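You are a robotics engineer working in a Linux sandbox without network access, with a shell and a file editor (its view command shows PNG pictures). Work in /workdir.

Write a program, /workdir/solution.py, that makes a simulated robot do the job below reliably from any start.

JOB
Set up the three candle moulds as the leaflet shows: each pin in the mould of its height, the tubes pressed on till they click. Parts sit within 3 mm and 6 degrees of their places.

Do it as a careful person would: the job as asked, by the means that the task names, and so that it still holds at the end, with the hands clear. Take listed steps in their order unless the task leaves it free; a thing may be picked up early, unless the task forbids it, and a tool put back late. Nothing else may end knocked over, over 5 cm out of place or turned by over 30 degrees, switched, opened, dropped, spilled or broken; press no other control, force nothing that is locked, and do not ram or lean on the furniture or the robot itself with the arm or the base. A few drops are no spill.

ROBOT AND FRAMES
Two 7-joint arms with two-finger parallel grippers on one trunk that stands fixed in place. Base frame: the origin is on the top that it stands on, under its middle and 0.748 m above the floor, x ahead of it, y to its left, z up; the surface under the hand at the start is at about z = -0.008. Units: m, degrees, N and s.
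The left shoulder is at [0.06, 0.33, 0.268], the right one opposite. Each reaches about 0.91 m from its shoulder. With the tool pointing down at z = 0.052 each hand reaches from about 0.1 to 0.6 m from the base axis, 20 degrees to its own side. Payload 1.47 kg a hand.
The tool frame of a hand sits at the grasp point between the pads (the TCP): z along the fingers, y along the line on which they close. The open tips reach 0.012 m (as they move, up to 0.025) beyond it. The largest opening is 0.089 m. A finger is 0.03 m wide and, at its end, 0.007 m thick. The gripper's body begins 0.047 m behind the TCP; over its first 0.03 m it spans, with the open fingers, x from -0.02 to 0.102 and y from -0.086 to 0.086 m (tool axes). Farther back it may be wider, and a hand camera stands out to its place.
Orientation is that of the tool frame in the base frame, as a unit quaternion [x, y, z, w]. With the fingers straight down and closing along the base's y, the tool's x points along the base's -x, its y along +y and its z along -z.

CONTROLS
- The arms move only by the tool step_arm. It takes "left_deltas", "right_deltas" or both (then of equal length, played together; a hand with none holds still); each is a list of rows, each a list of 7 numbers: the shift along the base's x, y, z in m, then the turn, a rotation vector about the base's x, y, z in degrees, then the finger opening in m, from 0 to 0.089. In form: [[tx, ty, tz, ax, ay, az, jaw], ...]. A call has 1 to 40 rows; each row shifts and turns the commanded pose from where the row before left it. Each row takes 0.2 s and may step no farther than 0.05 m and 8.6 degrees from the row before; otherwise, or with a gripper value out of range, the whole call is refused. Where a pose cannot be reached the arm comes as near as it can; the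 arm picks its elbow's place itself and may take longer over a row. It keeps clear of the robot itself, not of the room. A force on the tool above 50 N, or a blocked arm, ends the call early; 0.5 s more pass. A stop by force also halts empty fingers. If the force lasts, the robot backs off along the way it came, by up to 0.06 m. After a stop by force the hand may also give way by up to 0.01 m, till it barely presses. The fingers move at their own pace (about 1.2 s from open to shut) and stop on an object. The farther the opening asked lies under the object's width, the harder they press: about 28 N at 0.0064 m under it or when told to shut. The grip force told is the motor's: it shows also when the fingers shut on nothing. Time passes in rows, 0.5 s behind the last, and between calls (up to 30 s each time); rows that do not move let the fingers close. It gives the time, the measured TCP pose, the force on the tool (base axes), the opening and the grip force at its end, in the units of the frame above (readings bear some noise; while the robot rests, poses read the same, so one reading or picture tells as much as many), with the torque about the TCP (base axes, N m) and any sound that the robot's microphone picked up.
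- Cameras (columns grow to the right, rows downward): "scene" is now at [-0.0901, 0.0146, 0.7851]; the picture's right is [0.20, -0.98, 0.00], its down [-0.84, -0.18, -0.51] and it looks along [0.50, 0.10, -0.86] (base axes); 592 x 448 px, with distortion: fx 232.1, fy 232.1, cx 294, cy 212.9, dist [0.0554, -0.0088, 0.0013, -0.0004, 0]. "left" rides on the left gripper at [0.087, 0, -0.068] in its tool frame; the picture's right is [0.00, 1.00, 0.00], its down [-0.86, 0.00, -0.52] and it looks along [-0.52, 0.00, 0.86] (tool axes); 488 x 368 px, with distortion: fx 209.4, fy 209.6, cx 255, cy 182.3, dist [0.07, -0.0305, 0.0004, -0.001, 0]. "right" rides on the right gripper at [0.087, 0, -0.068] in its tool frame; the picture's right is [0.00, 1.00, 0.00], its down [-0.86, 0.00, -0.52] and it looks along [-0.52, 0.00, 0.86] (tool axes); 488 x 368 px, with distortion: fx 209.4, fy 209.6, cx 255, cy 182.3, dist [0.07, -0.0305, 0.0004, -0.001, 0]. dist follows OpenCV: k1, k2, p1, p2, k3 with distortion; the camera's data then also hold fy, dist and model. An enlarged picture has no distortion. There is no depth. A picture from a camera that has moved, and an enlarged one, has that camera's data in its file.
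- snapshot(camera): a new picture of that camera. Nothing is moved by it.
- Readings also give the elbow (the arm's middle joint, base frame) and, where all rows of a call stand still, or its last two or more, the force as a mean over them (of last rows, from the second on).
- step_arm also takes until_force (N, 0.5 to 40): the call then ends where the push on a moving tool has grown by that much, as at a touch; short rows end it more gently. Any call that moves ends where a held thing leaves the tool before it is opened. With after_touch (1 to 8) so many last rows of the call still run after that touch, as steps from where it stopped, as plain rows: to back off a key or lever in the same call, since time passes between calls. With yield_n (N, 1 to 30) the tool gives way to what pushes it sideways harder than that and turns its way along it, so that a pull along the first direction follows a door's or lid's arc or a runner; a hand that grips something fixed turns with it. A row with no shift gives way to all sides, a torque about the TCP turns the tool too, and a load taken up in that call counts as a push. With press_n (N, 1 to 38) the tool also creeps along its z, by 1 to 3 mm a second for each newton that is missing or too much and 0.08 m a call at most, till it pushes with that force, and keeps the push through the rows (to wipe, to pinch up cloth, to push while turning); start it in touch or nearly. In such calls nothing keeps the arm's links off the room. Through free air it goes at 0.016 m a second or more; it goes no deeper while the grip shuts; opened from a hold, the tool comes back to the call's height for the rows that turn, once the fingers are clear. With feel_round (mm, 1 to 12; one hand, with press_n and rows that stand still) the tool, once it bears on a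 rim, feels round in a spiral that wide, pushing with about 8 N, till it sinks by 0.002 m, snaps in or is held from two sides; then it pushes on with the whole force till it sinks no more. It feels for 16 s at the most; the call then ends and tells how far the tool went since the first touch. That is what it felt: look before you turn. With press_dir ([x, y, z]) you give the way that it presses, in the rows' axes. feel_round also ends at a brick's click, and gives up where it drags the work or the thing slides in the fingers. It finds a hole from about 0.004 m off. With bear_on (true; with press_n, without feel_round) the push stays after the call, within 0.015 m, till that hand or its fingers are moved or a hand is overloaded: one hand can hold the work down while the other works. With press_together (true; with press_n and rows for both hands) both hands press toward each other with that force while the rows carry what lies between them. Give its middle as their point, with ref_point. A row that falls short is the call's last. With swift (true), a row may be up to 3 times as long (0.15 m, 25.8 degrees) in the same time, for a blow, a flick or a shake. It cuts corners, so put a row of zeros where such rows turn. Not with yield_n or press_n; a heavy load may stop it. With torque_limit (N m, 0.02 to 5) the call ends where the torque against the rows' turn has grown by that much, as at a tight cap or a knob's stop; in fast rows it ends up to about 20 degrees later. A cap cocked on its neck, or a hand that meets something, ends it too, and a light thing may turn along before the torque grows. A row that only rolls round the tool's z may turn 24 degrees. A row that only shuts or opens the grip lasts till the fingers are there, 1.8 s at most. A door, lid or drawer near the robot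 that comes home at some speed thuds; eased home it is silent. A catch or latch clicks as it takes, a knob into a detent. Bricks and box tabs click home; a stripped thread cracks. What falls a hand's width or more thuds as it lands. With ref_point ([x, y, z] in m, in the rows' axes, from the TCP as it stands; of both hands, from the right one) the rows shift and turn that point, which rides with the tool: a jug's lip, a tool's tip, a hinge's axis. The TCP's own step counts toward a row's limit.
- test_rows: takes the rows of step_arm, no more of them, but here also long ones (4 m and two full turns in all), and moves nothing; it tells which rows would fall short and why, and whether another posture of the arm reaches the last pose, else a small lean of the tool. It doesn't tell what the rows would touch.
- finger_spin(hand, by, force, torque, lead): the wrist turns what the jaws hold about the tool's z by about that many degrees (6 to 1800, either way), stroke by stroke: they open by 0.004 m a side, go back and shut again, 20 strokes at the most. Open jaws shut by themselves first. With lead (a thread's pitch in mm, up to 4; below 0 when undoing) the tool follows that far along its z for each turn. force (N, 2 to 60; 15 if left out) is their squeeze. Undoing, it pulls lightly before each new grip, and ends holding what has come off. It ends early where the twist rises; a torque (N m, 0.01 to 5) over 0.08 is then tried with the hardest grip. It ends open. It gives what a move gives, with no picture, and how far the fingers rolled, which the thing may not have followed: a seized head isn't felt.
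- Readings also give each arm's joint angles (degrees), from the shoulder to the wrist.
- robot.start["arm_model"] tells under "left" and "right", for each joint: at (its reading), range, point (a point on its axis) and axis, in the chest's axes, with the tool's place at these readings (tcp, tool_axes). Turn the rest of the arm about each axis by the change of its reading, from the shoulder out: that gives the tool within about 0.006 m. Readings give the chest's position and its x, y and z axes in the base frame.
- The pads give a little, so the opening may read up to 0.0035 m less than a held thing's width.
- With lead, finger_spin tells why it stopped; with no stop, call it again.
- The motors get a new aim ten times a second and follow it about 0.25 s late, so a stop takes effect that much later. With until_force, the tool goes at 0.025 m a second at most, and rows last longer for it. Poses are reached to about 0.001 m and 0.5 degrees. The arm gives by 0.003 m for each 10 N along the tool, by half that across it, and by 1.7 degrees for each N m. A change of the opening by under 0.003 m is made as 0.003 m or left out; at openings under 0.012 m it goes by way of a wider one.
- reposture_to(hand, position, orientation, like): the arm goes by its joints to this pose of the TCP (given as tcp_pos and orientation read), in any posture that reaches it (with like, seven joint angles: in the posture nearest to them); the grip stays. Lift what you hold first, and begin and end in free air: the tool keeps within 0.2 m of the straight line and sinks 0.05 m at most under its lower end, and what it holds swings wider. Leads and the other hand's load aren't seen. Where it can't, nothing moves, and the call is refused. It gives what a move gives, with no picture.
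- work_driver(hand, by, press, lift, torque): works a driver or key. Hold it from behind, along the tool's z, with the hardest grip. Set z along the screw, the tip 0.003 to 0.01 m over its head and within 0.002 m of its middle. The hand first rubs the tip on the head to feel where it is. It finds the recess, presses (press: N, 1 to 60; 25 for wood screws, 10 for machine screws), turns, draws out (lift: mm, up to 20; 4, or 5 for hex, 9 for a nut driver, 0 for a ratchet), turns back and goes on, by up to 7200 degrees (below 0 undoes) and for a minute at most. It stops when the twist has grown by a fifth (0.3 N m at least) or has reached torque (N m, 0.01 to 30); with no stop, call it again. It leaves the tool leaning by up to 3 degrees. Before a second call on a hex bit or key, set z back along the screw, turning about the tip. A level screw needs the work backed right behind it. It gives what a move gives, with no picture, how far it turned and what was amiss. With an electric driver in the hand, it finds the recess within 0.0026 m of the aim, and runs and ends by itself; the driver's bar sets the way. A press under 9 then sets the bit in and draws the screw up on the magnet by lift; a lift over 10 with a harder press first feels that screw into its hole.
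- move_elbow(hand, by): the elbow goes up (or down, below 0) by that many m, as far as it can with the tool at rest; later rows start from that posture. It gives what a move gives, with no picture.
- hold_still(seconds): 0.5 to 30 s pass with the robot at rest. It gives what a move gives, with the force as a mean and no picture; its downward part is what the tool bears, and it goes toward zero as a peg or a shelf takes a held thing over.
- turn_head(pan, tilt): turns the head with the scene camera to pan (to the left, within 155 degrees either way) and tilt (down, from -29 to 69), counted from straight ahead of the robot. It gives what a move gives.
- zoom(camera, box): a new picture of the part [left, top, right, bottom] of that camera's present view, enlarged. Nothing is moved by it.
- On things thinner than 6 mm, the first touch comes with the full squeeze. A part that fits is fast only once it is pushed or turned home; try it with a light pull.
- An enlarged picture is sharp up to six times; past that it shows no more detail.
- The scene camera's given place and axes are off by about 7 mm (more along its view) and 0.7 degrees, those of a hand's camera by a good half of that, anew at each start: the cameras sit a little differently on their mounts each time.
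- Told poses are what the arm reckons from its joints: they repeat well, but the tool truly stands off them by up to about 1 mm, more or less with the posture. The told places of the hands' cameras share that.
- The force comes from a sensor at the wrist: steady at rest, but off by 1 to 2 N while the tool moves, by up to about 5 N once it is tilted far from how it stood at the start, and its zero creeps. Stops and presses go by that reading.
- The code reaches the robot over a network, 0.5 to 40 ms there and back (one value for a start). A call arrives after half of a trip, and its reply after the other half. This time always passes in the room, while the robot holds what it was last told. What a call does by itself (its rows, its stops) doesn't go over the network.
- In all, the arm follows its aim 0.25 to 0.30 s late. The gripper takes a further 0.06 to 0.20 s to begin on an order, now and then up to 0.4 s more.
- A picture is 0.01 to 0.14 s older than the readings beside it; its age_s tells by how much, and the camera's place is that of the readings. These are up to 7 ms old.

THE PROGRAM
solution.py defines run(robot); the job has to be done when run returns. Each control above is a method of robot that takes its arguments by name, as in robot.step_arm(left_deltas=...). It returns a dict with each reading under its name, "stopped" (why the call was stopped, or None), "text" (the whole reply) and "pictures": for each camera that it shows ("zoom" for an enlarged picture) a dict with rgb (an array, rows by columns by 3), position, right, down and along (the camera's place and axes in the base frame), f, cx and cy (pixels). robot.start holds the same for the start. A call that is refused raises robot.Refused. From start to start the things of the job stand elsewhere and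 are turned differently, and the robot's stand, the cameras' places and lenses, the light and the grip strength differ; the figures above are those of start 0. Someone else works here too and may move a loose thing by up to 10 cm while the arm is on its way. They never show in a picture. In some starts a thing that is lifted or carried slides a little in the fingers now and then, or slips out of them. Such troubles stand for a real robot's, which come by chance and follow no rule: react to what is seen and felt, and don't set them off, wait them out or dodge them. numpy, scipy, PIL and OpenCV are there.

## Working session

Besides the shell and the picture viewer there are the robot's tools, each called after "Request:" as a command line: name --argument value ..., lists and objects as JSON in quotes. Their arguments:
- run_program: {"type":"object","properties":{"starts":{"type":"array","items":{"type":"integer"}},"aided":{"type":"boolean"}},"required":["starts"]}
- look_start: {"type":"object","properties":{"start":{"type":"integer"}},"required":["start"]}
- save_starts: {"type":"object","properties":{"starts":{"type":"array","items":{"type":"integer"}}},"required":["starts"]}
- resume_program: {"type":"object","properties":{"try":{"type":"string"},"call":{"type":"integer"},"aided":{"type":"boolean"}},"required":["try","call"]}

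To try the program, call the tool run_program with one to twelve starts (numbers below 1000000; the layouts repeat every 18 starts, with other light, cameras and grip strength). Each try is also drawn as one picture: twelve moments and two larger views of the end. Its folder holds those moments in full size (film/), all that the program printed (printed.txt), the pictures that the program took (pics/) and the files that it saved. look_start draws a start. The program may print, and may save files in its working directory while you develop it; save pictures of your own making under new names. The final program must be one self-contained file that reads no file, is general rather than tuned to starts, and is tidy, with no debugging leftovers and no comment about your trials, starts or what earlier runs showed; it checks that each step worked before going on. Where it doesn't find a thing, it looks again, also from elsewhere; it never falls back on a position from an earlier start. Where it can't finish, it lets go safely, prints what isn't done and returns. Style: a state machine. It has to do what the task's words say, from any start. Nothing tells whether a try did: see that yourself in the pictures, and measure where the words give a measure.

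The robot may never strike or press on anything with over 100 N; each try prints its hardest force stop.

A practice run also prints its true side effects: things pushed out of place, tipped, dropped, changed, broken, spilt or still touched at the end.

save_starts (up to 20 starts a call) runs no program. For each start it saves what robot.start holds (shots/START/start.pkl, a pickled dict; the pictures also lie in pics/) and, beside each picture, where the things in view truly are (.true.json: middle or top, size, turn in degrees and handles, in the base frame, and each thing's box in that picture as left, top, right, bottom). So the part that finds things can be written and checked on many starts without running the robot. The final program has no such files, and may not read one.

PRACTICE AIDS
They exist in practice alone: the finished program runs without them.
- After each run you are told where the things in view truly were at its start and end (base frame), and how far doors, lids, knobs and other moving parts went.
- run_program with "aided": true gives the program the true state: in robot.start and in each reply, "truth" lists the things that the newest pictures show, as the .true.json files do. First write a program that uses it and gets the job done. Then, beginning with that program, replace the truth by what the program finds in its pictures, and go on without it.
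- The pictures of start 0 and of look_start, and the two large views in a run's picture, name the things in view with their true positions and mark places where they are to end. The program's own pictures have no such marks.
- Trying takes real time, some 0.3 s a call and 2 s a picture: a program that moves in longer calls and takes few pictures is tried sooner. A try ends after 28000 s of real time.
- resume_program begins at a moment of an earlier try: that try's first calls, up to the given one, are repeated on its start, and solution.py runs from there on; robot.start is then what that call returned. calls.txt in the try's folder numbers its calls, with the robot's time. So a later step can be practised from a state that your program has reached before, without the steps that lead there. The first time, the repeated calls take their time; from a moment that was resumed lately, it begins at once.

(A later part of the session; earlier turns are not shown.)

```bash
cd /workdir && cat src/a_base.py src/b_parts.py src/c_vision.py
```

```text
"""Sets up three candle moulds on their plate: plugs, pins, tubes, caps.

The parts are found by matching their outlines to the edges in the hand
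cameras' pictures. A state machine takes one part after the other from where
it lies to its place, and looks again before and after every contact.
"""
import contextlib
import copy
import enum
import functools
import itertools
from typing import NamedTuple

import cv2
import numpy as np
from scipy.spatial import cKDTree
from scipy.spatial.transform import Rotation

MM = 0.001
UP = np.array([0.0, 0.0, 1.0])


# ---------------------------------------------------------------- geometry

def length(v):
    return float(np.linalg.norm(v))


def unit(v):
    return np.asarray(v, float) / max(length(v), 1e-12)


def flat(v):
    """The level part of a vector."""
    return np.asarray(v, float) * [1, 1, 0]


def turn(axis, degrees):
    """The matrix of a turn about an axis."""
    return cv2.Rodrigues(unit(axis) * np.radians(degrees))[0]


def rotation_vector(matrix):
    return Rotation.from_matrix(matrix).as_rotvec()


def angle(a, b):
    """The angle between two vectors, in degrees."""
    return float(np.degrees(np.arccos(np.clip(unit(a) @ unit(b), -1, 1))))


def turn_between(first, second):
    """The turn from one set of axes to another, as a rotation vector in degrees."""
    return np.degrees(rotation_vector(second @ first.T))


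def swing(a, b):
    """The shortest turn that takes direction a to direction b."""
    return turn(np.cross(a, b), angle(a, b))


def heading(v):
    return float(np.degrees(np.arctan2(v[1], v[0])))


def wrap(degrees, period=360.0):
    return (degrees + period / 2) % period - period / 2


def attitude(yaw, lean=0.0):
    """Axes whose z leans from upright towards the heading yaw."""
    return turn(UP, yaw) @ turn([0, 1, 0], lean)


def pointing_down(yaw, tilt=0.0):
    """Tool axes with the camera's side towards yaw; a tilt raises that side."""
    return turn(UP, yaw) @ turn([1, 0, 0], 180) @ turn([0, 1, 0], tilt)


def grid(*axes):
    """All combinations of the values given for each coordinate, one a row."""
    return np.stack(np.meshgrid(*axes, indexing="ij"), -1).reshape(-1, len(axes)).astype(float)


def steps(low, high, step):
    """Even steps from low to high, none longer than step."""
    return np.linspace(low, high, int(np.ceil(abs(high - low) / step - 1e-9)) + 1)


# ------------------------------------------------------------------- parts

KINDS = ("plug", "pin", "tube", "cap")
SIZES = ("small", "medium", "large")
RED, YELLOW, TEAL, GREY, BROWN, MIRROR = range(6)

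# Proportions of the kit in mm; its scale is measured on the plate.
TUBE_RADIUS = (17.0, 20.0, 23.0)
TUBE_LENGTH = (50.0, 65.0, 80.0)
RING_PITCH = 92.0
PLATE_HALF = (140.0, 45.0)
PLATE_THICKNESS = 10.0


def circle(radius, height, count):
    a = np.linspace(0, 2 * np.pi, count, endpoint=False)
    return np.c_[radius * np.cos(a), radius * np.sin(a), np.full(count, height)]


def straight_edges(bars):
    """Points and tangents along straight edges, each given by its two ends."""
    points, tangents = np.zeros((0, 3)), np.zeros((0, 3))
    for start, end in np.array(bars, float):
        along = np.linspace(start, end, int(np.linalg.norm(end - start) ** 0.6) + 2)[1:-1]
        points = np.vstack([points, along])
        tangents = np.vstack([tangents, np.tile(unit(end - start), (len(along), 1))])
    return points, tangents


class Shape:
    """A turned part, with its foot at the origin and z as its axis. Measures are given in mm.

    solids: (inner radius, outer radius, bottom, top) of the rings that it is made of.
    rims: (radius, height) of its round edges.
    bars: the ends of its straight edges.
    """

    def __init__(self, colour, solids, rims, bars=()):
        self.solids = np.array(solids, float) * MM
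        self.radius, self.height = self.solids[:, 1].max(), self.solids[:, 3].max()
        rounds = np.vstack([circle(radius, z, int(1.6 * radius) + 4) for radius, z in rims])
        points, tangents = straight_edges(bars)
        self.points = np.vstack([rounds, points]) * MM
        self.tangents = np.vstack([np.cross(UP, rounds) / np.hypot(*rounds.T[:2])[:, None], tangents])
        self.walls = np.array([(outer, z) for _, outer, bottom, top in solids if top - bottom > 3.5
                               for z in steps(bottom + 1.5, top - 1.5, 3.5)]) * MM
        self.paint = np.vstack([circle((inner + outer) / 2, z, 6) for inner, outer, bottom, top in solids
                                for z in steps(bottom + 1, top - 1, 20)[1:]]) * MM
        self.colours = np.full(len(self.paint), colour)
        self.hull = np.vstack([circle(outer, z, int(outer) + 3) for _, outer, bottom, top in solids
                               for z in steps(bottom, top, 7)]) * MM

    def outline(self, eye):
        """Points and tangents of the edges that show from the eye."""
        radius, z = np.tile(self.walls, (2, 1)).T
        spread = np.arccos(np.clip(radius / (np.hypot(eye[0], eye[1]) + 1e-9), 0, 1))
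        a = np.arctan2(eye[1], eye[0]) + spread * np.repeat([1, -1], len(self.walls))
        sides = np.c_[radius * np.cos(a), radius * np.sin(a), z][spread > 0.3]
        points = np.vstack([self.points, sides])
        tangents = np.vstack([self.tangents, np.tile(UP, (len(sides), 1))])
        shown = ~self.hides(points, eye, -0.3 * MM)
        return points[shown], tangents[shown]

    def hides(self, points, eye, margin):
        """Which points the part, grown by the margin, hides from the eye."""
        inner, outer, bottom, top = (self.solids + np.array([-1, 1, -1, 1]) * margin).T[:, :, None]
        ray = eye - points + 1e-9
        ends = np.array([bottom - points[:, 2], top - points[:, 2]]) / ray[:, 2]
        enter, leave = np.clip(np.sort(ends, axis=0), 0, 1)
        a, b = (ray[:, :2] ** 2).sum(1), (ray[:, :2] * points[:, :2]).sum(1)
        along = np.array([np.clip(-b / a, enter, leave), enter, leave])
        radii = np.sqrt(np.abs(a * along ** 2 + 2 * b * along + (points[:, :2] ** 2).sum(1)))
        return ((leave > enter) & (radii[0] < outer) & (radii.max(0) > inner)).any(0)


class PlateShape:
    """The plate with its three rings: origin in the middle of its top, x towards the large ring."""

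    def __init__(self):
        ends = np.array([(1, 1, 0), (1, -1, 0), (-1, -1, 0), (-1, 1, 0)]) * [*PLATE_HALF, 0]
        points, tangents = straight_edges([(ends[i - 1], ends[i]) for i in range(4)])
        self.border = points * MM, tangents
        self.seats = np.outer([-1, 0, 1], [RING_PITCH * MM, 0, 0])
        self.rings = [shape_of("ring", size) for size in range(3)]
        self.paint = np.vstack([ring.paint + seat for ring, seat in zip(self.rings, self.seats)])
        self.colours = np.concatenate([ring.colours for ring in self.rings])
        self.hull = grid(*(steps(-half, half, 6) for half in PLATE_HALF), [0]) * MM
        self.radius, self.height = PLATE_HALF[0] * MM, 0.0

    def outline(self, eye):
        edges = [self.border]
        for ring, seat in zip(self.rings, self.seats):
            points, tangents = ring.outline(eye - seat)
            edges.append((points + seat, tangents))
        return [np.vstack(rows) for rows in zip(*edges)]


@functools.lru_cache(maxsize=None)
def shape_of(kind, size):
    r, tall = TUBE_RADIUS[size], TUBE_LENGTH[size]
    if kind == "plug":
        return Shape(size, [(0, r + 2.7, 0, 7), (0, r - 2.5, 7, 18.4), (0, r - 5.2, 18.4, 21.4)],
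                     [(r + 2.7, 1), (r + 2.7, 6.8), (r - 2.5, 8), (r - 2.5, 18.3), (r - 5.2, 21.4), (3.7, 21.4)])
    if kind == "pin":
        return Shape(MIRROR, [(0, 2, 0, tall + 16)], [(1.2, 0), (1.2, tall + 16)])
    if kind == "tube":
        return Shape(GREY, [(r - 2, r, 0, tall)], [(r, 0.5), (r - 2, 0), (r, tall - 0.5), (r - 2, tall)])
    if kind == "cap":
        return Shape(size, [(r + 0.7, r + 3.7, 0, 8), (r - 2.3, r + 3.7, 8, 12), (2.4, 7.4, 8, 14)],
                     [(r + 3.7, 0.2), (r + 0.7, 0), (r + 3.7, 11.7), (r - 2.3, 12), (r - 2.3, 8),
                      (7.4, 13.8), (7.4, 8), (2.4, 14)],
                     [((x * 7, y, 12), (x * (r - 2), y, 12)) for x in (-1, 1) for y in (-3, 3)])
    if kind == "stand":
        return Shape(BROWN, [(0, 11, 0, 16)], [(11, 0), (11, 16)])
    if kind == "ring":
        return Shape(size, [(r + 3.5, r + 8, 0, 4.3), (r + 5.5, r + 8, 4.3, 6)],
                     [(r + 8, 0.4), (r + 8, 5.6), (r + 3.5, 4.3), (r + 3.5, 0)])
    return PlateShape()


class Thing:
    """A part of the kit at the place where it is believed to be."""

    def __init__(self, kind, size, foot, axes, scale):
        self.kind, self.size, self.scale = kind, size, scale
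        self.foot, self.axes = np.array(foot, float), axes
        self.shape = shape_of(kind, size)
        self.score = 0.0

    def __str__(self):
        return f"{SIZES[self.size]} {self.kind}"

    @property
    def key(self):
        return self.kind, self.size

    @property
    def axis(self):
        return self.axes[:, 2]

    @property
    def radius(self):
        return self.shape.radius * self.scale

    @property
    def height(self):
        return self.shape.height * self.scale

    @property
    def middle(self):
        return self.foot + self.axis * self.height / 2

    @property
    def top(self):
        return self.foot + self.axis * self.height

    @property
    def hull(self):
        return self.to_world(self.shape.hull)

    @property
    def lies(self):
        """Whether it is on its side."""
        return abs(self.axis[2]) < 0.75

    def to_world(self, points):
        return self.foot + self.scale * np.asarray(points) @ self.axes.T

    def to_own(self, points):
        return (points - self.foot) @ self.axes / self.scale

    def moved(self, shift=0.0, rotation=np.eye(3), about=None):
        """A copy that is turned about a point (its middle if none is given), then shifted."""
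        about = self.middle if about is None else about
        other = copy.copy(self)
        other.foot, other.axes = about + rotation @ (self.foot - about) + shift, rotation @ self.axes
        return other

    def facing(self, direction):
        """If both ends of the part are alike, the one towards the direction is taken as its top."""
        if self.kind in ("pin", "tube") and self.axis @ direction < 0:
            return self.moved(0, turn(self.axes[:, 0], 180))
        return self

    def outline(self, eye):
        points, tangents = self.shape.outline(self.to_own(eye))
        return self.to_world(points), tangents @ self.axes.T

    def hides(self, points, eye):
        return self.shape.hides(self.to_own(points), self.to_own(eye), 0.3 * MM)


# ------------------------------------------------------------------ gripper

FULL_OPENING = 0.089

# Low and high corners, in tool axes, of boxes round the gripper's body, its camera and the wrist.
BODY_BOXES = np.array([[[-40, -65, -160], [40, 65, -60]], [[20, -50, -130], [115, 50, -47]],
                       [[-50, -50, -300], [50, 50, -150]]]) * MM


class Pose(NamedTuple):
    """The place and the axes of a tool."""

    tcp: np.ndarray
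    axes: np.ndarray

    def shifted(self, shift):
        return Pose(self.tcp + shift, self.axes)

    def backed(self, distance):
        return self.shifted(-distance * self.axes[:, 2])

    def at_height(self, height):
        return self.shifted(UP * (height - self.tcp[2]))

    def no_lower(self, height):
        return self.at_height(max(height, self.tcp[2]))

    def rolled(self, degrees):
        return Pose(self.tcp, self.axes @ turn(UP, degrees))

    def to_world(self, thing):
        return thing.moved(self.tcp, self.axes, np.zeros(3))

    def to_tool(self, thing):
        return thing.moved(-self.tcp, self.axes.T, self.tcp)


def finger_reach(jaw):
    """How far the fingertips stand out beyond the TCP; their linkage swings on an arc."""
    return np.sqrt(0.055 ** 2 - (jaw / 2 - 0.009) ** 2) - 0.030


def finger_boxes(jaw):
    """Low and high corners, in tool axes, of boxes round the fingers."""
    boxes = np.array([[[-15, 0, -45], [15, 7, 0]], [[-15, 0, -45], [15, 14, -9]],
                      [[-16, 0, -64], [16, 30, -42]], [[-18, 8, -100], [18, 56, -56]]]) * MM
    boxes += [0, jaw / 2, finger_reach(jaw)]
    return np.vstack([boxes, np.sort(boxes * [1, -1, 1], axis=1)])


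def corners(box):
    return grid(*box.T)


# ------------------------------------------------------------------- seeing

DIRECTIONS = 12
TILE = 0.08
FIXED = 1e-4


def ramp(value, low, high):
    return np.clip((value - low) / (high - low), 0, 1)


def find_edges(rgb):
    """Sub-pixel places and normal angles of a picture's sharp edges."""
    image = rgb.astype(np.float32)
    level = cv2.GaussianBlur(image, (0, 0), 4) + 40
    image = cv2.GaussianBlur(image, (0, 0), 1.1)
    du, dv = (cv2.Sobel(image, -1, *order, scale=1 / 8) / level for order in ((1, 0), (0, 1)))
    straight, diagonal = (du * du - dv * dv).mean(2), (2 * du * dv).mean(2)
    normal, strength = np.arctan2(diagonal, straight) / 2, np.sqrt(np.hypot(straight, diagonal))
    rows, columns = np.indices(strength.shape, dtype=np.float32)
    cos, sin = np.cos(normal), np.sin(normal)
    far_back, back, ahead, far_ahead = (cv2.remap(strength, columns + t * cos, rows + t * sin, cv2.INTER_LINEAR)
                                        for t in (-3, -1, 1, 3))
    grain = max(2.5 * np.percentile(strength, 35), 0.005)
    crest = (strength > back) & (strength >= ahead) & (strength - np.minimum(far_back, far_ahead) > grain)
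    _, chain, stats, _ = cv2.connectedComponentsWithStats(crest.astype(np.uint8))
    crest &= stats[chain, cv2.CC_STAT_AREA] >= 6
    offset = 0.5 * (back - ahead)[crest] / (back + ahead - 2 * strength - 1e-9)[crest]
    return np.c_[columns[crest] + offset * cos[crest], rows[crest] + offset * sin[crest]], normal[crest]


def find_colours(rgb):
    """For each colour of the kit, how well each pixel goes with it (0 to 1)."""
    r, g, b = np.log(cv2.blur(rgb.astype(np.float32), (3, 3)) + 8).transpose(2, 0, 1)
    warm, blue = r - g, b - g
    red = ramp(warm + 0.3 * blue, 0.2, 0.4)
    yellow = ramp(-blue, 0.35, 0.55) * (1 - red)
    teal = ramp(-warm, 0.13, 0.28)
    grey = (1 - red) * (1 - teal) * ramp(blue, -0.65, -0.4)
    brown = ramp(warm - 0.5 * blue, -0.1, 0.25) * (1 - red) * ramp(blue, -0.85, -0.65)
    return np.array([red, yellow, teal, grey, brown, np.ones_like(red)])


def edge_keys(pixels, normals):
    """Coordinates in which edges are near each other if both their places and their ways are."""
    return np.c_[pixels, 8 * np.cos(2 * normals), 8 * np.sin(2 * normals)]


class View:
    """An enlarged picture of a hand's camera, with its edges and colours."""

    def __init__(self, picture, mount_error, pose, jaw):
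        self.rgb = np.asarray(picture["rgb"])
        self.focal, self.centre = picture["f"], np.array([picture["cx"], picture["cy"]])
        self.told_eye = np.array(picture["position"])
        self.told_axes = Rotation.from_matrix(np.c_[picture["right"], picture["down"], picture["along"]]).as_matrix()
        self.correct(mount_error)
        self.free = np.zeros(self.rgb.shape[:2], np.uint8)
        self.free[3:-3, 3:-3] = 1
        for box in finger_boxes(jaw) + [[-0.7 * MM], [0.7 * MM]]:
            pixels = self.project(pose.tcp + corners(box) @ pose.axes.T)[0]
            cv2.fillConvexPoly(self.free, cv2.convexHull(pixels.round().astype(np.int32)), 0)
        self.edges, self.normals = find_edges(self.rgb)
        self.tree = cKDTree(edge_keys(self.edges, self.normals))
        self.colours = find_colours(self.rgb)

    def correct(self, mount_error):
        """Allows for the camera's shift and turn on its mount, given in its own axes."""
        self.eye = self.told_eye + self.told_axes @ mount_error[:3]
        self.axes = self.told_axes @ cv2.Rodrigues(mount_error[3:])[0]

    def distances(self):
        """For each direction, the pixels from every point to the next edge that runs that way."""
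        maps = []
        rows, columns = self.cells(self.edges)
        for index in range(DIRECTIONS):
            near = np.abs(wrap(np.degrees(self.normals) - 180 * index / DIRECTIONS, 180)) < 18
            blank = np.ones_like(self.free)
            blank[rows[near], columns[near]] = 0
            maps.append(cv2.distanceTransform(blank, cv2.DIST_L2, 3))
        return np.array(maps)

    def project(self, points):
        """The pixels of points, and the size of a pixel at their distance."""
        local = (points - self.eye) @ self.axes
        pixel = np.maximum(local[..., 2], 0.01) / self.focal
        return local[..., :2] / pixel[..., None] + self.centre, pixel

    def cells(self, pixels):
        height, width = self.free.shape
        whole = (pixels + 0.5).astype(int)
        return np.clip(whole[..., 1], 0, height - 1), np.clip(whole[..., 0], 0, width - 1)

    def shows(self, points):
        return self.free[self.cells(self.project(points)[0])] > 0

    def unhidden(self, points, others):
        clear = np.ones(len(points), bool)
        for other in others:
            clear &= ~other.hides(points, self.eye)
        return clear

    def trace(self, points, tangents):
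        """Pixels, normal angles and pixel sizes of points on edges."""
        pixels, size = self.project(points)
        way = self.project(points + 0.1 * MM * tangents)[0] - pixels
        return pixels, np.arctan2(way[:, 0], -way[:, 1]), size

    def match(self, points, tangents, tolerance):
        """Pairs points on edges with the picture's edges.

        Gives how well each one is met (0 to 1), how far its edge lies off across
        its way (m), and the direction in space that this is measured along.
        """
        pixels, normals, size = self.trace(points, tangents)
        distance, index = self.tree.query(edge_keys(pixels, normals))
        across = np.c_[np.cos(normals), np.sin(normals)]
        offset = ((np.vstack([self.edges, self.centre])[index] - pixels) * across).sum(1) * size
        slope = np.c_[across, -((pixels - self.centre) * across).sum(1) / self.focal] @ self.axes.T
        return np.exp(-(np.maximum(distance - 0.7, 0) / np.maximum(tolerance / size, 1.3)) ** 2), offset, slope

    def visible_outline(self, thing, others):
        points, tangents = thing.outline(self.eye)
        seen = self.shows(points) & self.unhidden(points, others)
        return points[seen], tangents[seen]

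    def scan(self, thing, shifts, tolerance, others):
        """Sums and counts of edge and colour agreement for the thing at each of the shifts."""
        origin, size = self.project(thing.middle)
        offsets = (self.project(thing.middle + shifts)[0] - origin)[:, None]
        points, tangents = thing.outline(self.eye)
        chosen = np.flatnonzero(self.unhidden(points, others))[::1 + len(points) // 90]
        pixels, normals, _ = self.trace(points[chosen], tangents[chosen])
        ways = np.round(normals / np.pi * DIRECTIONS).astype(int) % DIRECTIONS
        edge_cells = self.cells(pixels + offsets)
        spots = thing.to_world(thing.shape.paint)
        clear = self.unhidden(spots, others)
        paint_cells = self.cells(self.project(spots[clear])[0] + offsets)
        edges = np.maximum(1 - (self.distances[(ways, *edge_cells)] / max(tolerance / size, 2)) ** 2, 0)
        paint = self.colours[(thing.shape.colours[clear], *paint_cells)]
        edge_free, paint_free = self.free[edge_cells], self.free[paint_cells]
        return np.array([(edges * edge_free).sum(1), edge_free.sum(1), (paint * paint_free).sum(1), paint_free.sum(1)])


def rating(edges, edge_count, paint, paint_count):
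    """How well a thing is seen (0 to 1), from sums and counts of edge and colour agreement."""
    return edges / (edge_count + 8) * ramp((paint + 1) / (paint_count + 1), 0.15, 0.7)


def rate(thing, views, others=()):
    totals = np.zeros(4)
    for view in views:
        met = view.match(*view.visible_outline(thing, others), 0.7 * MM)[0]
        paint = thing.to_world(thing.shape.paint)
        seen = view.shows(paint) & view.unhidden(paint, others)
        painted = view.colours[(thing.shape.colours, *view.cells(view.project(paint)[0]))][seen]
        totals += met.sum(), len(met), painted.sum(), len(painted)
    return float(rating(*totals))


def freedom(shift, tilt, scale=FIXED, axes=np.eye(3)):
    """How firmly a fit holds to its first guess: spreads in mm and degrees along the axes, and of the scale."""
    firmness = np.eye(7) / scale ** 2
    firmness[:3, :3] = axes / np.square(np.multiply(shift, MM)) @ axes.T
    firmness[3:6, 3:6] = axes / np.square(np.radians(tilt)) @ axes.T
    return firmness


def fit(thing, views, firmness, reach, others=(), pivot=None, mount_error=None):
    """The thing, moved till its outline lies on the edges that are within reach.

    With a mount error, that is fitted as well, in place.
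    """
    prior = np.diag(np.repeat([0, 1 / 0.005 ** 2, 1 / 0.01 ** 2], [7, 3, 3]))
    prior[:7, :7] = firmness
    count = 7 if mount_error is None else 13
    pivot = thing.middle if pivot is None else pivot
    change = np.zeros(13)
    for tolerance in np.geomspace(reach, 0.5 * MM, 7 if mount_error is None else 24):
        normal, pull = prior.copy(), -prior @ change
        for view in views:
            points, tangents = view.visible_outline(thing, others)
            met, offset, slope = view.match(points, tangents, tolerance)
            weight = met / ((0.5 * MM) ** 2 + view.project(points)[1] ** 2 + tolerance ** 2)
            lever = points - pivot
            effect = np.c_[slope, np.cross(lever, slope), (lever * slope).sum(1),
                           -slope @ view.axes, np.cross(slope, points - view.eye) @ view.axes]
            normal += effect.T @ (effect * weight[:, None])
            pull += effect.T @ (offset * weight)
        step = np.linalg.solve(normal[:count, :count], pull[:count])
        change[:count] += step
        thing = thing.moved(step[:3] + step[6] * (thing.foot - pivot), cv2.Rodrigues(step[3:6])[0], pivot)
        thing.scale *= 1 + step[6]
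        pivot = pivot + step[:3]
        if mount_error is not None:
            mount_error += step[7:]
            for view in views:
                view.correct(mount_error)
    thing.score = rate(thing, views, others)
    return thing


def end_contrast(pin, views, others, top=True):
    """How plainly the pin's sides show just short of one end and not beyond it (-1 to 1)."""
    shares = []
    for start in (-13, 2):
        beyond = (start + np.arange(11)) * MM
        axis_points = pin.top + np.outer(beyond, pin.axis) if top else pin.foot - np.outer(beyond, pin.axis)
        met, weight = 0.0, 2.0
        for view in views:
            sideways = np.cross(unit(view.eye - axis_points[5]), pin.axis)
            points = np.vstack([axis_points + side * pin.radius * unit(sideways) for side in (1, -1)])
            points = points[view.shows(points) & view.unhidden(points, others)]
            met += sideways @ sideways * view.match(points, pin.axis, 0.7 * MM)[0].sum()
            weight += sideways @ sideways * len(points)
        shares.append(met / weight)
    return shares[0] - shares[1]


def centred(pin, views, others):
    """A lying pin, slid along itself to where both its ends show best, and scored by the worse one."""
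    slid = [pin.moved(pin.axis * by) for by in steps(-18 * MM, 18 * MM, 2 * MM)]
    contrasts = np.array([[end_contrast(other, views, others, top) for top in (False, True)] for other in slid])
    best = contrasts.sum(1).argmax()
    slid[best].score = min(*contrasts[best], pin.score)
    return slid[best]


def promise(guess, shifts, views, tolerance, others):
    """How well the guess roughly goes with the views at each of the shifts."""
    return rating(*sum(view.scan(guess, shifts, tolerance, others) for view in views))


def search(guesses, shifts, views, spacing, firmness, others=(), tries=4):
    """Fits of the most promising of the guesses at the shifts, best first."""
    leads, hiding = [], others if np.abs(shifts).max() < TILE / 2 else ()
    for guess in guesses:
        scores = promise(guess, shifts, views, 1.1 * spacing, hiding)
        if guess.kind == "pin":  # Other straight edges run on beyond a pin's ends.
            for way in (-1, 1):
                scores -= 0.4 * promise(guess.moved(way * guess.height * guess.axis), shifts, views, 1.1 * spacing, ())
        leads.append((scores.max(), guess.moved(shifts[scores.argmax()])))
    tried = []
    for _, lead in sorted(leads, key=lambda pair: -pair[0]):
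        ends = lead.hull[::7]
        if all(np.abs(ends - other.hull[::7]).max() > 1.5 * spacing for other in tried):
            tried.append(lead)
        if len(tried) == tries * (4 if lead.kind == "pin" else 1):
            break
    fits = [fit(lead, views, firmness, spacing, others) for lead in tried]
    fits = [centred(thing, views, others) if thing.kind == "pin" else thing for thing in fits]
    return sorted(fits, key=lambda thing: -thing.score)


def level_shifts(reach, spacing):
    return grid(steps(-reach, reach, spacing), steps(-reach, reach, spacing), [0])


# --------------------------------------------------------------- searching

RESTING = freedom((20, 20, 4), (6, 6, 30))
UPRIGHT = freedom((20, 20, 2), (FIXED, FIXED, 30))

# The ways in which each kind may lie on a level top, as (heading, lean).
REST_POSES = {
    "plug": [(0, 0), (0, 180)] + [(yaw, 114) for yaw in range(0, 360, 24)],
    "pin": [(yaw, 90) for yaw in range(0, 180, 6)],
    "tube": [(0, 0)] + [(yaw, 90) for yaw in range(0, 180, 10)],
    "cap": [(yaw, lean) for yaw in range(0, 180, 20) for lean in (0, 90, 180)],
    "stand": [(0, 0)],
    "ring": [(0, 0)],
}


def laid_down(kind, size, scale, spot, axes):
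    """A part with its middle over the spot and its lowest point level with it."""
    thing = Thing(kind, size, np.zeros(3), axes, scale)
    return thing.moved(spot - flat(thing.middle) - UP * thing.hull[:, 2].min())


def sweep(kind, size, scale, spots, views, others=(), tries=8):
    """Fits of a part that lies in the tile round any of the spots, best first."""
    poses = [laid_down(kind, size, scale, 0, attitude(*pose)) for pose in REST_POSES[kind]]
    guesses = [pose.moved(spot) for spot in spots for pose in poses]
    firmness = RESTING if kind in KINDS else UPRIGHT
    return search(guesses, level_shifts(TILE / 2, 4 * MM), views, 4 * MM, firmness, others, tries)


def tumble(part, views, others):
    """The best fits of a part near its place: with its top up, on its side, and with its top down. A pin only lies."""
    shifts = grid(steps(-16, 16, 4), steps(-16, 16, 4), steps(-16, 24, 4)) * MM
    families = [[(yaw, lean) for lean in leans for yaw in steps(0, 360, 18 / max(np.sin(np.radians(lean)), 0.05))[1:]]
                for leans in ((0, 18, 36), (54, 72, 90, 108, 126), (144, 162, 180))]
    if part.kind == "pin":
        families = [grid(heading(part.axis) + steps(-25, 25, 5), steps(70, 110, 10))]
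    for family in families:
        guesses = [part.moved(0, attitude(yaw, lean) @ part.axes.T) for yaw, lean in family]
        yield search(guesses, shifts, views, 4 * MM, freedom((9, 9, 9), (15, 15, 15)), others, tries=3)[0]


def tiles(centre, reach):
    return centre + level_shifts(reach - TILE / 2, TILE)


def find_plate(views, centre, scale=None):
    """The plate that best joins two rings of different colours, or None."""
    rings = [ring for size in range(3) for ring in sweep("ring", size, scale or 1.0, tiles(centre, 0.32), views, tries=4)]
    firmness = freedom((20, 20, 1), (FIXED, FIXED, 5), FIXED if scale else 0.05)
    plates = []
    for first, second in itertools.combinations(rings, 2):
        pitch = flat(second.foot - first.foot) / max(second.size - first.size, FIXED)
        measured = np.linalg.norm(pitch) / (RING_PITCH * MM)
        if 0.82 < measured < 1.18:
            middle = flat(first.foot + pitch * (1 - first.size)) + UP * centre[2]
            guess = Thing("plate", 0, middle, attitude(heading(pitch)), scale or measured)
            plates.append(fit(guess, views, firmness, 5 * MM))
    return max((plate for plate in plates if plate.score > 0.3), key=lambda plate: plate.score, default=None)


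def standing_pin(size, foot, scale, views, others):
    """A pin of one length, fitted to one that stands loosely on this foot and scored by how its top end shows."""
    upright, pivot = Thing("pin", size, foot, np.eye(3), scale), foot + UP * 7 * MM
    guesses = [upright.moved(0, turn(lean, length(lean)), pivot) for lean in level_shifts(7.5, 1.5) if length(lean) < 8]
    guesses.sort(key=lambda guess: -promise(guess, np.zeros((1, 3)), views, 1.6 * MM, others))
    firmness = freedom((0.5, 0.5, FIXED), (4, 4, FIXED))
    pin = max((fit(guess, views, firmness, 1.5 * MM, others, pivot) for guess in guesses[:3]), key=lambda pin: pin.score)
    pin.score = end_contrast(pin, views, others)
    return pin
```

```bash
cd /workdir && cat src/d_arm.py
```

```text
# --------------------------------------------------------------------- arms

class Trouble(Exception):
    """A step has not worked out."""


class OutOfReach(Trouble):
    """The arm cannot take a pose."""


USUAL = np.radians([0, 0, 0, 120, 0, 57, 0])
TURNED_OVER = np.radians([46, -20, -35, 160, 155, -40, 0])  # Reaches close to the arm's own column.
PARKED = np.radians([-135, 8, 103, 100, -8, 105, -90])  # Turns the shoulder's housing away from the work.

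# The joint angles, high over the table, by which an arm changes from the first posture to the second.
WRIST_TURN = np.radians([[55, -22, 0, 135, *wrist] for wrist in ((0, 62, 80), (0, 0, 80), (165, 0, -85), (165, -62, -85))])


def is_turned_over(joints):
    return joints[4] > np.radians(80) and joints[5] < np.radians(10)


class Arm:
    """The kinematics of one arm."""

    def __init__(self, start, side):
        model, chest = start["arm_model"][side], np.array(start["chest position"])
        self.home = np.radians(model["at"])
        self.limits = np.radians(np.add(model["range"], np.outer([6, 6, 6, 3, 6, 6, 12], [1, -1]))).T
        self.points = model["point"] + chest
        self.directions = [unit(axis) for axis in model["axis"]]
        self.tool = Pose(model["tcp"] + chest, np.transpose(model["tool_axes"]))
        self.shoulder = self.points[0]

    def azimuth(self, point):
        return heading(point - self.shoulder)

    def distance(self, point):
        return length(flat(point - self.shoulder))

    def forward(self, joints):
        """The tool's pose, and how it shifts and turns with each joint."""
        rotation, shift, points, directions = np.eye(3), np.zeros(3), [], []
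        for direction, point, change in zip(self.directions, self.points, joints - self.home):
            points.append(rotation @ point + shift)
            directions.append(rotation @ direction)
            own = cv2.Rodrigues(direction * change)[0]
            rotation, shift = rotation @ own, shift + rotation @ (point - own @ point)
        pose = Pose(rotation @ self.tool.tcp + shift, rotation @ self.tool.axes)
        return pose, np.c_[np.cross(directions, pose.tcp - points), directions].T

    def settle(self, pose, joints):
        """Joint angles that reach the pose in the same posture as the given ones, or None."""
        wanted, weights = joints, np.repeat([1, 0.3], 3)
        kept = np.array([0, 0, not is_turned_over(joints), 0, 1, 0, 0])
        for count in range(60):
            reached, rates = self.forward(joints)
            rates = rates * weights[:, None]
            error = np.r_[pose.tcp - reached.tcp, rotation_vector(pose.axes @ reached.axes.T)] * weights
            damping = 1e-3 if count < 15 else 1e-5
            step = np.linalg.solve(rates.T @ rates + damping * np.diag(kept + 1),
                                   rates.T @ error + damping * kept * (wanted - joints))
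            joints = np.clip(joints + step / max(np.abs(step).max() / 0.4, 1), *self.limits)
            if count > 15 and np.abs(step).max() < 1e-3:
                break
        return joints if length(error) < MM else None

    def solve(self, pose, posture):
        """Joint angles that reach the pose in one of the postures, or None."""
        sense = self.directions[0][2]
        joints = posture.copy()
        joints[0] += sense * np.radians(self.azimuth(pose.backed(0.25).tcp))
        twist = self.forward(joints)[0].axes.T @ pose.axes
        joints[6] = sense * np.arctan2(twist[1, 0] - twist[0, 1], twist[0, 0] + twist[1, 1])
        return self.settle(pose, joints)

    def posture_for(self, *poses):
        """The posture in which all the poses are reached, or None. The wrist is turned over only where it has to be."""
        def serves(posture, roll=0):
            return all(self.solve(pose.rolled(roll), posture) is not None for pose in poses)

        if serves(USUAL):
            return USUAL
        close = self.distance(poses[0].tcp) < 0.25 and not serves(USUAL, 180)
        return TURNED_OVER if close and serves(TURNED_OVER) else None

    def reaches(self, *poses):
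        return self.posture_for(*poses) is not None


class Hand:
    """One arm's gripper and camera."""

    def __init__(self, robot, side):
        self.robot, self.side = robot, side
        self.outward = 1 if side == "left" else -1
        self.arm = Arm(robot.start, side)
        self.jaw, self.parked = FULL_OPENING, False
        self.held, self.held_width = None, 0.0
        self.clicks, self.failed_poses = 0, []
        self.height_error = 0.0
        self.read(robot.start)
        self.lens = robot.start["pictures"][side]
        self.eye = (self.lens["position"] - self.pose.tcp) @ self.pose.axes
        self.eye_axes = self.pose.axes.T @ np.c_[self.lens["right"], self.lens["down"], self.lens["along"]]
        self.mount_error = np.zeros(6)

    def read(self, reply):
        names = "tcp_pos", "orientation", "joint angles", "wrist_force", "moment"
        tcp, orientation, joints, force, moment = (np.array(reply[f"{self.side}_{name}"], float) for name in names)
        self.pose = Pose(tcp - UP * self.height_error, Rotation.from_quat(orientation).as_matrix())
        self.joints, self.wrench = np.radians(joints), np.array([force, moment])
        self.width, self.squeeze = reply[f"{self.side}_grip_width"], reply[f"{self.side}_gripper_force"]
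        self.stopped = reply["stopped"] or ""
        self.listen(reply)

    def listen(self, reply):
        self.clicks += any(sound in str(reply.get("heard")) for sound in ("snap", "click"))

    @property
    def load(self):
        """The held part, in the base frame."""
        return self.pose.to_world(self.held)

    def boxes(self, jaw=None):
        """Boxes, in tool axes, round the gripper and what it holds."""
        load = [[self.held.hull.min(0), self.held.hull.max(0)]] if self.held else np.zeros((0, 2, 3))
        return np.vstack([finger_boxes(self.width if jaw is None else jaw), BODY_BOXES, load])

    def look(self, point, span):
        """An enlarged picture that takes in about the span round the point."""
        lens = self.lens
        ray = ((point - self.pose.tcp) @ self.pose.axes - self.eye) @ self.eye_axes
        height, width = lens["rgb"].shape[:2]
        last = np.array([width - 1, height - 1])
        half = np.clip(span / ray[2] * lens["f"] / height, 1 / 6, 0.9) * last / 2
        middle = np.clip(lens["f"] * ray[:2] / ray[2] + [lens["cx"], lens["cy"]], half, last - half)
        reply = self.robot.zoom(camera=self.side, box=np.r_[middle - half, middle + half].round(1).tolist())
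        self.listen(reply)
        picture = reply["pictures"]["zoom"]
        picture = dict(picture, position=picture["position"] - UP * self.height_error)
        return View(picture, self.mount_error, self.pose, self.width)

    def viewpoint(self, point, yaw):
        """A pose whose camera looks down on the point from high up on the side given by yaw."""
        axes = pointing_down(yaw, -12)
        return Pose(point + 0.42 * attitude(yaw, 28)[:, 2] - axes @ self.eye, axes)

    def play(self, rows, **options):
        rows = [[*map(float, row), float(self.jaw)] for row in rows]
        try:
            reply = self.robot.step_arm(**{f"{self.side}_deltas": rows}, **options)
        except self.robot.Refused as refusal:
            raise Trouble(f"a move of the {self.side} hand was refused") from refusal
        self.read(reply)
        if any("out of reach" in name for name in reply):
            self.failed_poses.append(self.pose)
            raise OutOfReach(f"the {self.side} arm fell short")

    def rows_through(self, poses, pace):
        rows = []
        for first, second in zip([self.pose, *poses], poses):
            shift, rotation = second.tcp - first.tcp, turn_between(first.axes, second.axes)
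            count = int(max(length(shift) / pace, length(rotation) / 8)) + 1
            rows += [np.r_[shift, rotation] / count] * count
        return rows if len(rows) <= 40 else self.rows_through(poses, 1.3 * pace)

    def move(self, *poses, pace=0.03):
        """Goes through the poses in straight lines."""
        self.play(self.rows_through(poses, pace))
        interrupted = self.stopped
        self.check_hold()
        if "left the tool" in interrupted:
            self.play(self.rows_through(poses[-1:], pace))
            interrupted = self.stopped
        if interrupted:
            raise Trouble(f"the {self.side} hand met something")

    def feel(self, *poses, pace=0.003):
        """Goes through the poses slowly, and tells whether it has stopped at a touch."""
        self.play(self.rows_through(poses, pace), until_force=4.0)
        touched = "force" in self.stopped
        self.check_hold()
        return touched

    def swing_to(self, pose, joints):
        """Goes to the pose by the joints."""
        try:
            self.read(self.robot.reposture_to(hand=self.side, position=pose.tcp.tolist(), like=np.degrees(joints).tolist(),
                                              orientation=Rotation.from_matrix(pose.axes).as_quat().tolist()))
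        except self.robot.Refused as refusal:
            raise OutOfReach(f"a swing of the {self.side} arm was refused") from refusal
        self.check_hold()
        if length(self.pose.tcp - pose.tcp) > 0.01:
            raise Trouble(f"the {self.side} hand stopped on its way")
        return True

    def creep(self, unloaded, next_step, twist=False):
        """From a touch, makes small steps by the load that is felt, then takes the load off.

        next_step gets the force and the torque, and gives a shift in mm or None at the end.
        With twist, the held part is turned to and fro after each step.
        """
        start, ordered = self.pose.tcp, np.zeros(3)
        turns = np.outer([6, 6, -6, -6, -6, -6, 6, 6, 0] if twist else [0], [0, 0, 0, 0, 0, 1])
        pivot = dict(ref_point=(self.load.foot - start).tolist()) if twist else {}
        for _ in range(24):
            shift = next_step(*(self.wrench - unloaded))
            if shift is None:
                break
            self.play([np.r_[shift * MM, 0, 0, 0], *turns], **pivot)
            ordered = self.pose.tcp - start if self.stopped else ordered + shift * MM
        self.play(self.rows_through([self.pose.shifted(self.pose.tcp - start - ordered)], 0.01))
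        self.check_hold()

    def push(self, unloaded, limit, height, twist=False):
        """Pushes down, giving way sideways, till the force or the TCP's height is reached or something clicks."""
        clicks = self.clicks

        def next_step(force, _):
            if force[2] > limit or self.clicks > clicks or self.pose.tcp[2] < height:
                return None
            return np.clip(0.3 * flat(force), -2, 2) - UP * np.clip(0.7 * (limit - force[2]) + 1, 1.5, 3)

        self.creep(unloaded, next_step, twist)

    def edge_in(self, unloaded, height):
        """Slides a part that has caught on a rim off it, under a light load, till the TCP is at the height.

        The torque shows where it bears. A plug has to go away from there, a tube or a cap towards it.
        """
        def next_step(force, torque):
            if self.pose.tcp[2] < height:
                return None
            torque = torque - np.cross(self.load.foot - self.pose.tcp, force)
            bearing = np.cross(UP, torque) / max(force[2], 3) / self.held.radius
            sideways = (-0.7 if self.held.kind == "plug" else 0.7) * bearing + 0.15 * flat(force)
            return np.clip(sideways, -1, 1) - UP * np.clip((3.5 - force[2]) / 2.5, -1, 1.4)

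        self.creep(unloaded, next_step)

    def set_jaw(self, jaw):
        if abs(jaw - self.jaw) > 0.5 * MM:
            self.jaw = min(jaw, FULL_OPENING)
            self.play([np.zeros(6)])

    def take(self, part, width):
        """Closes the fingers on a part that is this wide between them; plugs are soft and get a light grip."""
        self.set_jaw(width - 8 * MM if part.kind == "plug" else 0.0)
        if not max(width - 4.5 * MM, width / 2) < self.width < width + 2.5 * MM:
            return False
        part = self.pose.to_tool(part).facing([-1, 0, -1])
        self.held = part.moved([0, -part.middle[1], 0], swing(part.axis, part.axis * [1, 0, 1]))
        self.held_width = self.width
        return True

    def release(self):
        self.held = None
        self.set_jaw(self.width + 16 * MM)

    def rest(self):
        """Lets the hand settle, and checks that it still holds its part."""
        self.read(self.robot.hold_still(seconds=0.5))
        self.check_hold()

    def check_hold(self):
        if self.held and (self.squeeze < 3 or "left the tool" in self.stopped):
            self.read(self.robot.hold_still(seconds=1.5))
        if self.held and self.width < self.held_width - 2.5 * MM:
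            raise Dropped(self)


class Dropped(Trouble):
    """A part is no longer between the fingers."""

    def __init__(self, hand):
        super().__init__(f"the {hand.held} slipped out of the {hand.side} hand")
        self.part, hand.held = hand.load, None
```

```bash
cd /workdir && cat src/e_bench.py
```

```text
# -------------------------------------------------------------------- bench

SEEN, PLAINLY_SEEN = 0.25, 0.4
REGION = 0.2
LEAFLET_HEIGHT, LEAFLET_SLOPE = 0.28, 0.7
TRAY_RIM = 13 * MM
CLEARANCE = 16 * MM


def gaps(boxes, pose, points):
    """The least distance from the points to each of a tool's boxes; below zero inside."""
    local = (points - pose.tcp) @ pose.axes
    beyond = np.maximum(boxes[:, None, 0] - local, local - boxes[:, None, 1])
    return (np.linalg.norm(np.maximum(beyond, 0), axis=2) + np.minimum(beyond.max(2), 0)).min(1)


def lowest(boxes, pose):
    """The height of the lowest corner of a tool's boxes."""
    return pose.tcp[2] + (boxes * pose.axes[2]).min(1).sum(1).min()


def apart(first, second):
    """The level distance between the middles of two things."""
    return length(flat(first.middle - second.middle))


def righted(part):
    """The part, made plumb if it nearly is."""
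    part = part.facing(UP)
    plumb = UP * np.sign(part.axis[2])
    if angle(part.axis, plumb) < 6:
        return part.moved(0, swing(part.axis, plumb), part.foot if part.kind == "pin" else None)
    return part


class Bench:
    """What is known of the things on the table."""

    def __init__(self, arms):
        self.plate, self.stands, self.parts, self.mounted = None, [], {}, set()
        self.table = 0.0
        self.back = 0.35
        self.columns = [(flat(arm.shoulder), 0.072) for arm in arms] + [([0.03, 0, 0], 0.05)]

    def things(self, but=None):
        parts = [part for part in self.parts.values() if not but or part.key != but.key]
        return parts + [stand for stand in self.stands if stand is not but]

    def loose(self):
        return [part for key, part in self.parts.items() if key not in self.mounted]

    def obstacles(self, inset=0.0):
        """Points on the things, and on the room round the robot's columns less an inset."""
        columns = [circle(radius - inset, z, 24) + foot for foot, radius in self.columns for z in steps(0, 0.32, 0.025)]
        return np.vstack(columns + [thing.hull for thing in filter(None, [self.plate, *self.things()])])

    def is_over_table(self, thing):
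        return thing.hull[:, 2].min() > self.table - 4 * MM

    def place(self, kind, size):
        """A part where the leaflet shows it."""
        height = {"ring": 0, "plug": 0, "pin": 7, "tube": 7, "cap": TUBE_LENGTH[size] - 1}[kind] * MM
        plate = self.plate
        return Thing(kind, size, plate.to_world(plate.shape.seats[size] + UP * height), plate.axes, plate.scale)

    def base(self, kind, size):
        """What a part goes on."""
        return self.place("ring", size) if kind == "plug" else self.parts["tube" if kind == "cap" else "plug", size]

    def sits(self, part, slack=1.0):
        """Whether a part is as the leaflet shows it. A pin leans in its plug till the cap is on."""
        place, part = self.place(*part.key), part.facing(UP)
        spin = wrap(heading(part.axes[:, 0]) - heading(place.axes[:, 0]), 180) if part.kind == "cap" else 0
        return (length(flat(part.foot - place.foot)) < 6 * MM and abs(part.middle[2] - place.middle[2]) < 2.5 * MM * slack
                and angle(part.axis, UP) < (9 if part.kind == "pin" else 4 * slack) and abs(spin) < 4)

    def holders(self):
        """The things that a pin may stand in."""
        return [thing for thing in self.things() if thing.kind in ("stand", "plug") and thing.axis[2] > 0.9]

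    def holder(self, part):
        if part.kind == "pin" and not part.lies:
            return next((holder for holder in self.holders() if apart(holder, part) < 0.01), None)
        return None

    def free_holders(self):
        taken = [self.holder(part) for part in self.parts.values()]
        return [holder for holder in self.holders() if holder not in taken]

    def update(self, old, new):
        """Notes where a thing has been seen; a pin that stands in it goes with it."""
        for key, part in self.parts.items():
            if part is old:
                self.parts[key] = new
            elif part.kind == "pin" and old.kind in ("stand", "plug") and apart(part, old) < 0.01:
                self.parts[key] = part.moved(flat(new.middle - part.foot))
        self.stands = [new if stand is old else stand for stand in self.stands]

    def move_plate(self, plate):
        """Notes where the plate has been seen; what is mounted on it goes with it."""
        for key in self.mounted:
            self.parts[key] = self.parts[key].moved(plate.foot - self.plate.foot, plate.axes @ self.plate.axes.T,
                                                    self.plate.foot)
        self.plate = plate
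        self.table = plate.foot[2] - PLATE_THICKNESS * MM * plate.scale

    def sight(self, thing, views, reach=12 * MM, hiding=()):
        """The thing as the views show it near its last place, or None. It takes two views to tell its height."""
        spins = range(-20, 21, 10) if thing.lies else range(-80, 81, 20) if thing.kind == "cap" else [0]
        guesses = [thing.moved(0, turn(UP if thing.lies else thing.axis, spin)) for spin in spins]
        spacing = min(reach, 3 * MM)
        shift = 9 if reach > spacing else reach / MM
        tilt = FIXED if thing.kind not in KINDS else 3 if thing.lies or len(views) > 1 else 0.5
        firmness = freedom((shift, shift, 3 if len(views) > 1 else 0.3), (tilt, tilt, 20))
        best = search(guesses, level_shifts(reach, spacing), views, spacing, firmness, [*self.things(thing), *hiding], 2)[0]
        return best if best.score > SEEN else None

    def study(self, part, views):
        """The part as the views show it, however it lies and whatever it rests on; or None."""
        def evidence(thing):
            edges = sum(len(view.visible_outline(thing, others)[0]) for view in views)
            return edges * (thing.score - SEEN) * (1.25 if thing is near else 1)

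        near, others = self.sight(part, views), self.things(part)
        fits = [near, *(self.sight(guess, views, 3 * MM) for guess in tumble(part, views, others))]
        return max((thing for thing in fits if thing and self.is_over_table(thing)), key=evidence, default=None)

    def follow(self, part, views, reach):
        """Looks for a loose part near its last place, and tells whether it is there."""
        anchor = self.holder(part) or part
        seen = self.sight(anchor, views, reach)
        if seen:
            self.update(anchor, seen)
        return seen is not None

    def pin_in(self, holder, views, least=SEEN):
        """The pin that is seen to stand in a holder, or None.

        A pin mirrors what is round it and may seem to end early, so of two lengths that show plainly the longer counts.
        """
        floor = holder.to_world(UP * (7 * MM if holder.kind == "plug" else 0))
        others = [thing for thing in self.things() if self.holder(thing) is not holder]
        pins = [standing_pin(size, floor, holder.scale, views, others) for size in range(3)]
        best = max(pins, key=lambda pin: (min(pin.score, 1.3 * SEEN), pin.size))
        return best if best.score > least else None

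    def note_stands(self, centre, views):
        """Notes where the pins' stands are in the region round the centre."""
        free = self.free_holders()
        self.stands = [stand for stand in self.stands if stand not in free or length(flat(stand.foot - centre)) > REGION]
        spots = flat(centre) + UP * (self.table + 3 * MM) + level_shifts(REGION - TILE / 2, TILE / 2)
        for stand in sweep("stand", 0, self.plate.scale, spots, views, tries=12):
            if stand.score > 0.85 * SEEN and all(apart(stand, other) > 0.02 for other in self.stands):
                self.stands.append(stand)

    def candidates(self, keys, centre, views, heights):
        """What looks like these parts in the region round the centre, at these heights over the table; best first."""
        spots = [spot for z in heights for spot in tiles(flat(centre) + UP * (self.table + z), REGION)]
        found = []
        if any(kind == "pin" for kind, _ in keys):
            self.note_stands(centre, views)
            found += filter(None, (self.pin_in(holder, views, SEEN / 2) for holder in self.free_holders()))
        for key in keys:
            if key[0] != "pin" or len(keys) == 1:
                found += [part for part in sweep(*key, self.plate.scale, spots, views, self.things()) if part.score > SEEN]
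        found = [part for part in found if part.key in keys and self.is_over_table(part)]
        return sorted(found, key=lambda part: -part.score)

    def is_new(self, part, refuted=()):
        """Whether a candidate is not just a known thing that looks much the same."""
        alike = ("plug", "cap") if part.kind in ("plug", "cap") else (part.kind,)
        if "plug" in alike and apart(part, self.place("ring", part.size)) < 0.01:
            return False
        if part.kind == "pin" and part.lies:
            off_border = (np.abs(self.plate.to_own(part.hull)[:, :2]) / MM - PLATE_HALF).max(1)
            if np.median(np.abs(off_border)) < 5:
                return False
        return all(apart(part, other) > max(0.6 * (part.radius + other.radius), 0.01)
                   for other in [*self.parts.values(), *refuted] if other.kind in alike)

    def room_behind(self, boxes, pose):
        """How far the boxes keep from the leaflet and from what else lies behind the work."""
        x, _, z = (pose.tcp + np.vstack([corners(box) for box in boxes]) @ pose.axes.T - UP * self.table).T
        return np.maximum(self.back + LEAFLET_SLOPE * z - x, z - LEAFLET_HEIGHT).min()

    def standoff(self, point):
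        """The point, moved off the leaflet and the robot's columns till a hand has room to look from there."""
        point = np.minimum(point, [self.back + LEAFLET_SLOPE * (point[2] - self.table) - 0.045, np.inf, np.inf])
        for foot, radius in self.columns:
            away = flat(point - foot)
            point = point + unit(away) * max(radius + 0.11 - length(away), 0)
        return point

    def is_clear(self, boxes, poses):
        """Whether the boxes pass well clear of everything in all the poses."""
        obstacles = self.obstacles(CLEARANCE)
        return all(lowest(boxes, pose) > self.table + 0.035 and self.room_behind(boxes, pose) > 0
                   and gaps(boxes, pose, obstacles).min() > CLEARANCE for pose in poses)

    def awkwardness(self, hand, pose, jaw, obstacles):
        """A cost that grows near things, near poses that have failed, and with the twist of the wrist."""
        boxes = np.vstack([finger_boxes(jaw), BODY_BOXES])
        crowding = np.exp(-np.maximum(gaps(boxes, pose, obstacles), -0.02) / (5 * MM))
        twist = abs(wrap(heading(pose.axes[:, 0]) - hand.arm.azimuth(pose.tcp)))
        return (crowding[:-len(BODY_BOXES)].sum() + 4 * crowding[-len(BODY_BOXES):].sum()
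                + ramp(self.table - lowest(boxes, pose), -0.01, 0.02) * 3
                + 0.5 * np.exp(-self.room_behind(boxes, pose) / 0.015)
                + sum(3 * np.exp(-difference(pose, bad.at_height(pose.tcp[2])) / 25) for bad in hand.failed_poses)
                + (twist / 600) ** 2 + ramp(twist, 155, 168))


# ------------------------------------------------------------------- grasps

class Grasp(NamedTuple):
    pose: Pose
    width: float
    opening: float


def end_grasp(part, axes, spare=16 * MM):
    """The grasp with these tool axes on the end of the part that faces the tool."""
    by_top = axes[:, 2] @ part.axis < 0
    width = 2 * part.scale * part.shape.solids[1, 1] if part.kind == "plug" and by_top else 2 * part.radius
    depth = 20 * MM if part.kind in ("pin", "tube") else 10.5 * MM * part.scale
    tips = part.top - part.axis * depth if by_top else part.foot + part.axis * depth
    return Grasp(Pose(tips, axes).backed(finger_reach(width)), width, width + spare)


def side_grasp(part, inset, table, spare):
    """The grasp from above on a lying part, near its foot, which leaves its top to the other hand."""
    width, point = 2 * part.radius, part.foot + part.axis * inset
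    tips = point - UP * (5.5 * MM if part.kind == "pin" else np.clip(point[2] - table - TRAY_RIM, 4 * MM, 8 * MM))
    return Grasp(Pose(tips, pointing_down(heading(-part.axis))).backed(finger_reach(width)), width, width + spare)


def grasps(part, table):
    """The ways of taking a part from above."""
    part = righted(part)
    spares = np.array([16, 11, 6] if part.kind != "pin" else [18, 9] if part.lies else [20]) * MM
    if not part.lies:
        upward = part.axis * np.sign(part.axis[2])
        lean = swing(UP, upward if angle(UP, upward) > 10 else UP)
        return [end_grasp(part, lean @ pointing_down(yaw), spare) for yaw in range(0, 360, 15) for spare in spares]
    ends = part, part.facing(-part.axis)
    insets = steps(max(part.height - 42 * MM, 5 * MM), 5 * MM, 12 * MM)
    return [side_grasp(end, inset, table, spare) for end in ends for inset in insets for spare in spares]


def difference(first, second):
    """How far two poses are apart, in mm and degrees taken together."""
    return length(first.tcp - second.tcp) / MM + length(turn_between(first.axes, second.axes))


def descents(poses, rise):
    """For each pose, the way straight down to it."""
    return [(pose.shifted(UP * rise), pose) for pose in poses]


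def placing(held, place, axes):
    """The pose, turned as little as may be from the axes, that brings a held part to the place."""
    axes = swing(axes @ held.axis, place.axis) @ axes
    if held.kind == "cap":
        axes = turn(UP, wrap(heading(place.axes[:, 0]) - heading(axes @ held.axes[:, 0]), 180)) @ axes
    return Pose(place.foot - axes @ held.foot, axes)


def sight_load(hand, view):
    """Corrects, from a view, how the part sits between the hand's fingers. A pin is too thin for that."""
    load, (tcp, axes) = hand.load, hand.pose
    if load.kind == "pin":
        return
    pads = tcp + axes[:, 2] * 0.014
    firmness = freedom((2, 0.5, 1.5), (15, 3, 1) if hand.held.lies else (1, 3, 15), axes=axes)
    near = fit(load, [view], firmness, 2.5 * MM, pivot=pads)
    guesses = [load.moved(0, turn(axes[:, 1], tilt), pads) for tilt in range(-24, 25, 8)]
    shifts = grid(steps(-12, 12, 3), [0], steps(-6, 15, 3)) * MM @ axes.T
    slid = search(guesses, shifts, [view], 3 * MM, freedom((9, 0.5, 9), (1, 9, 15), axes=axes), tries=2)[0]
    best = slid if slid.score > 1.2 * near.score else near
    if best.score > SEEN:
        hand.held = hand.pose.to_tool(best)
```

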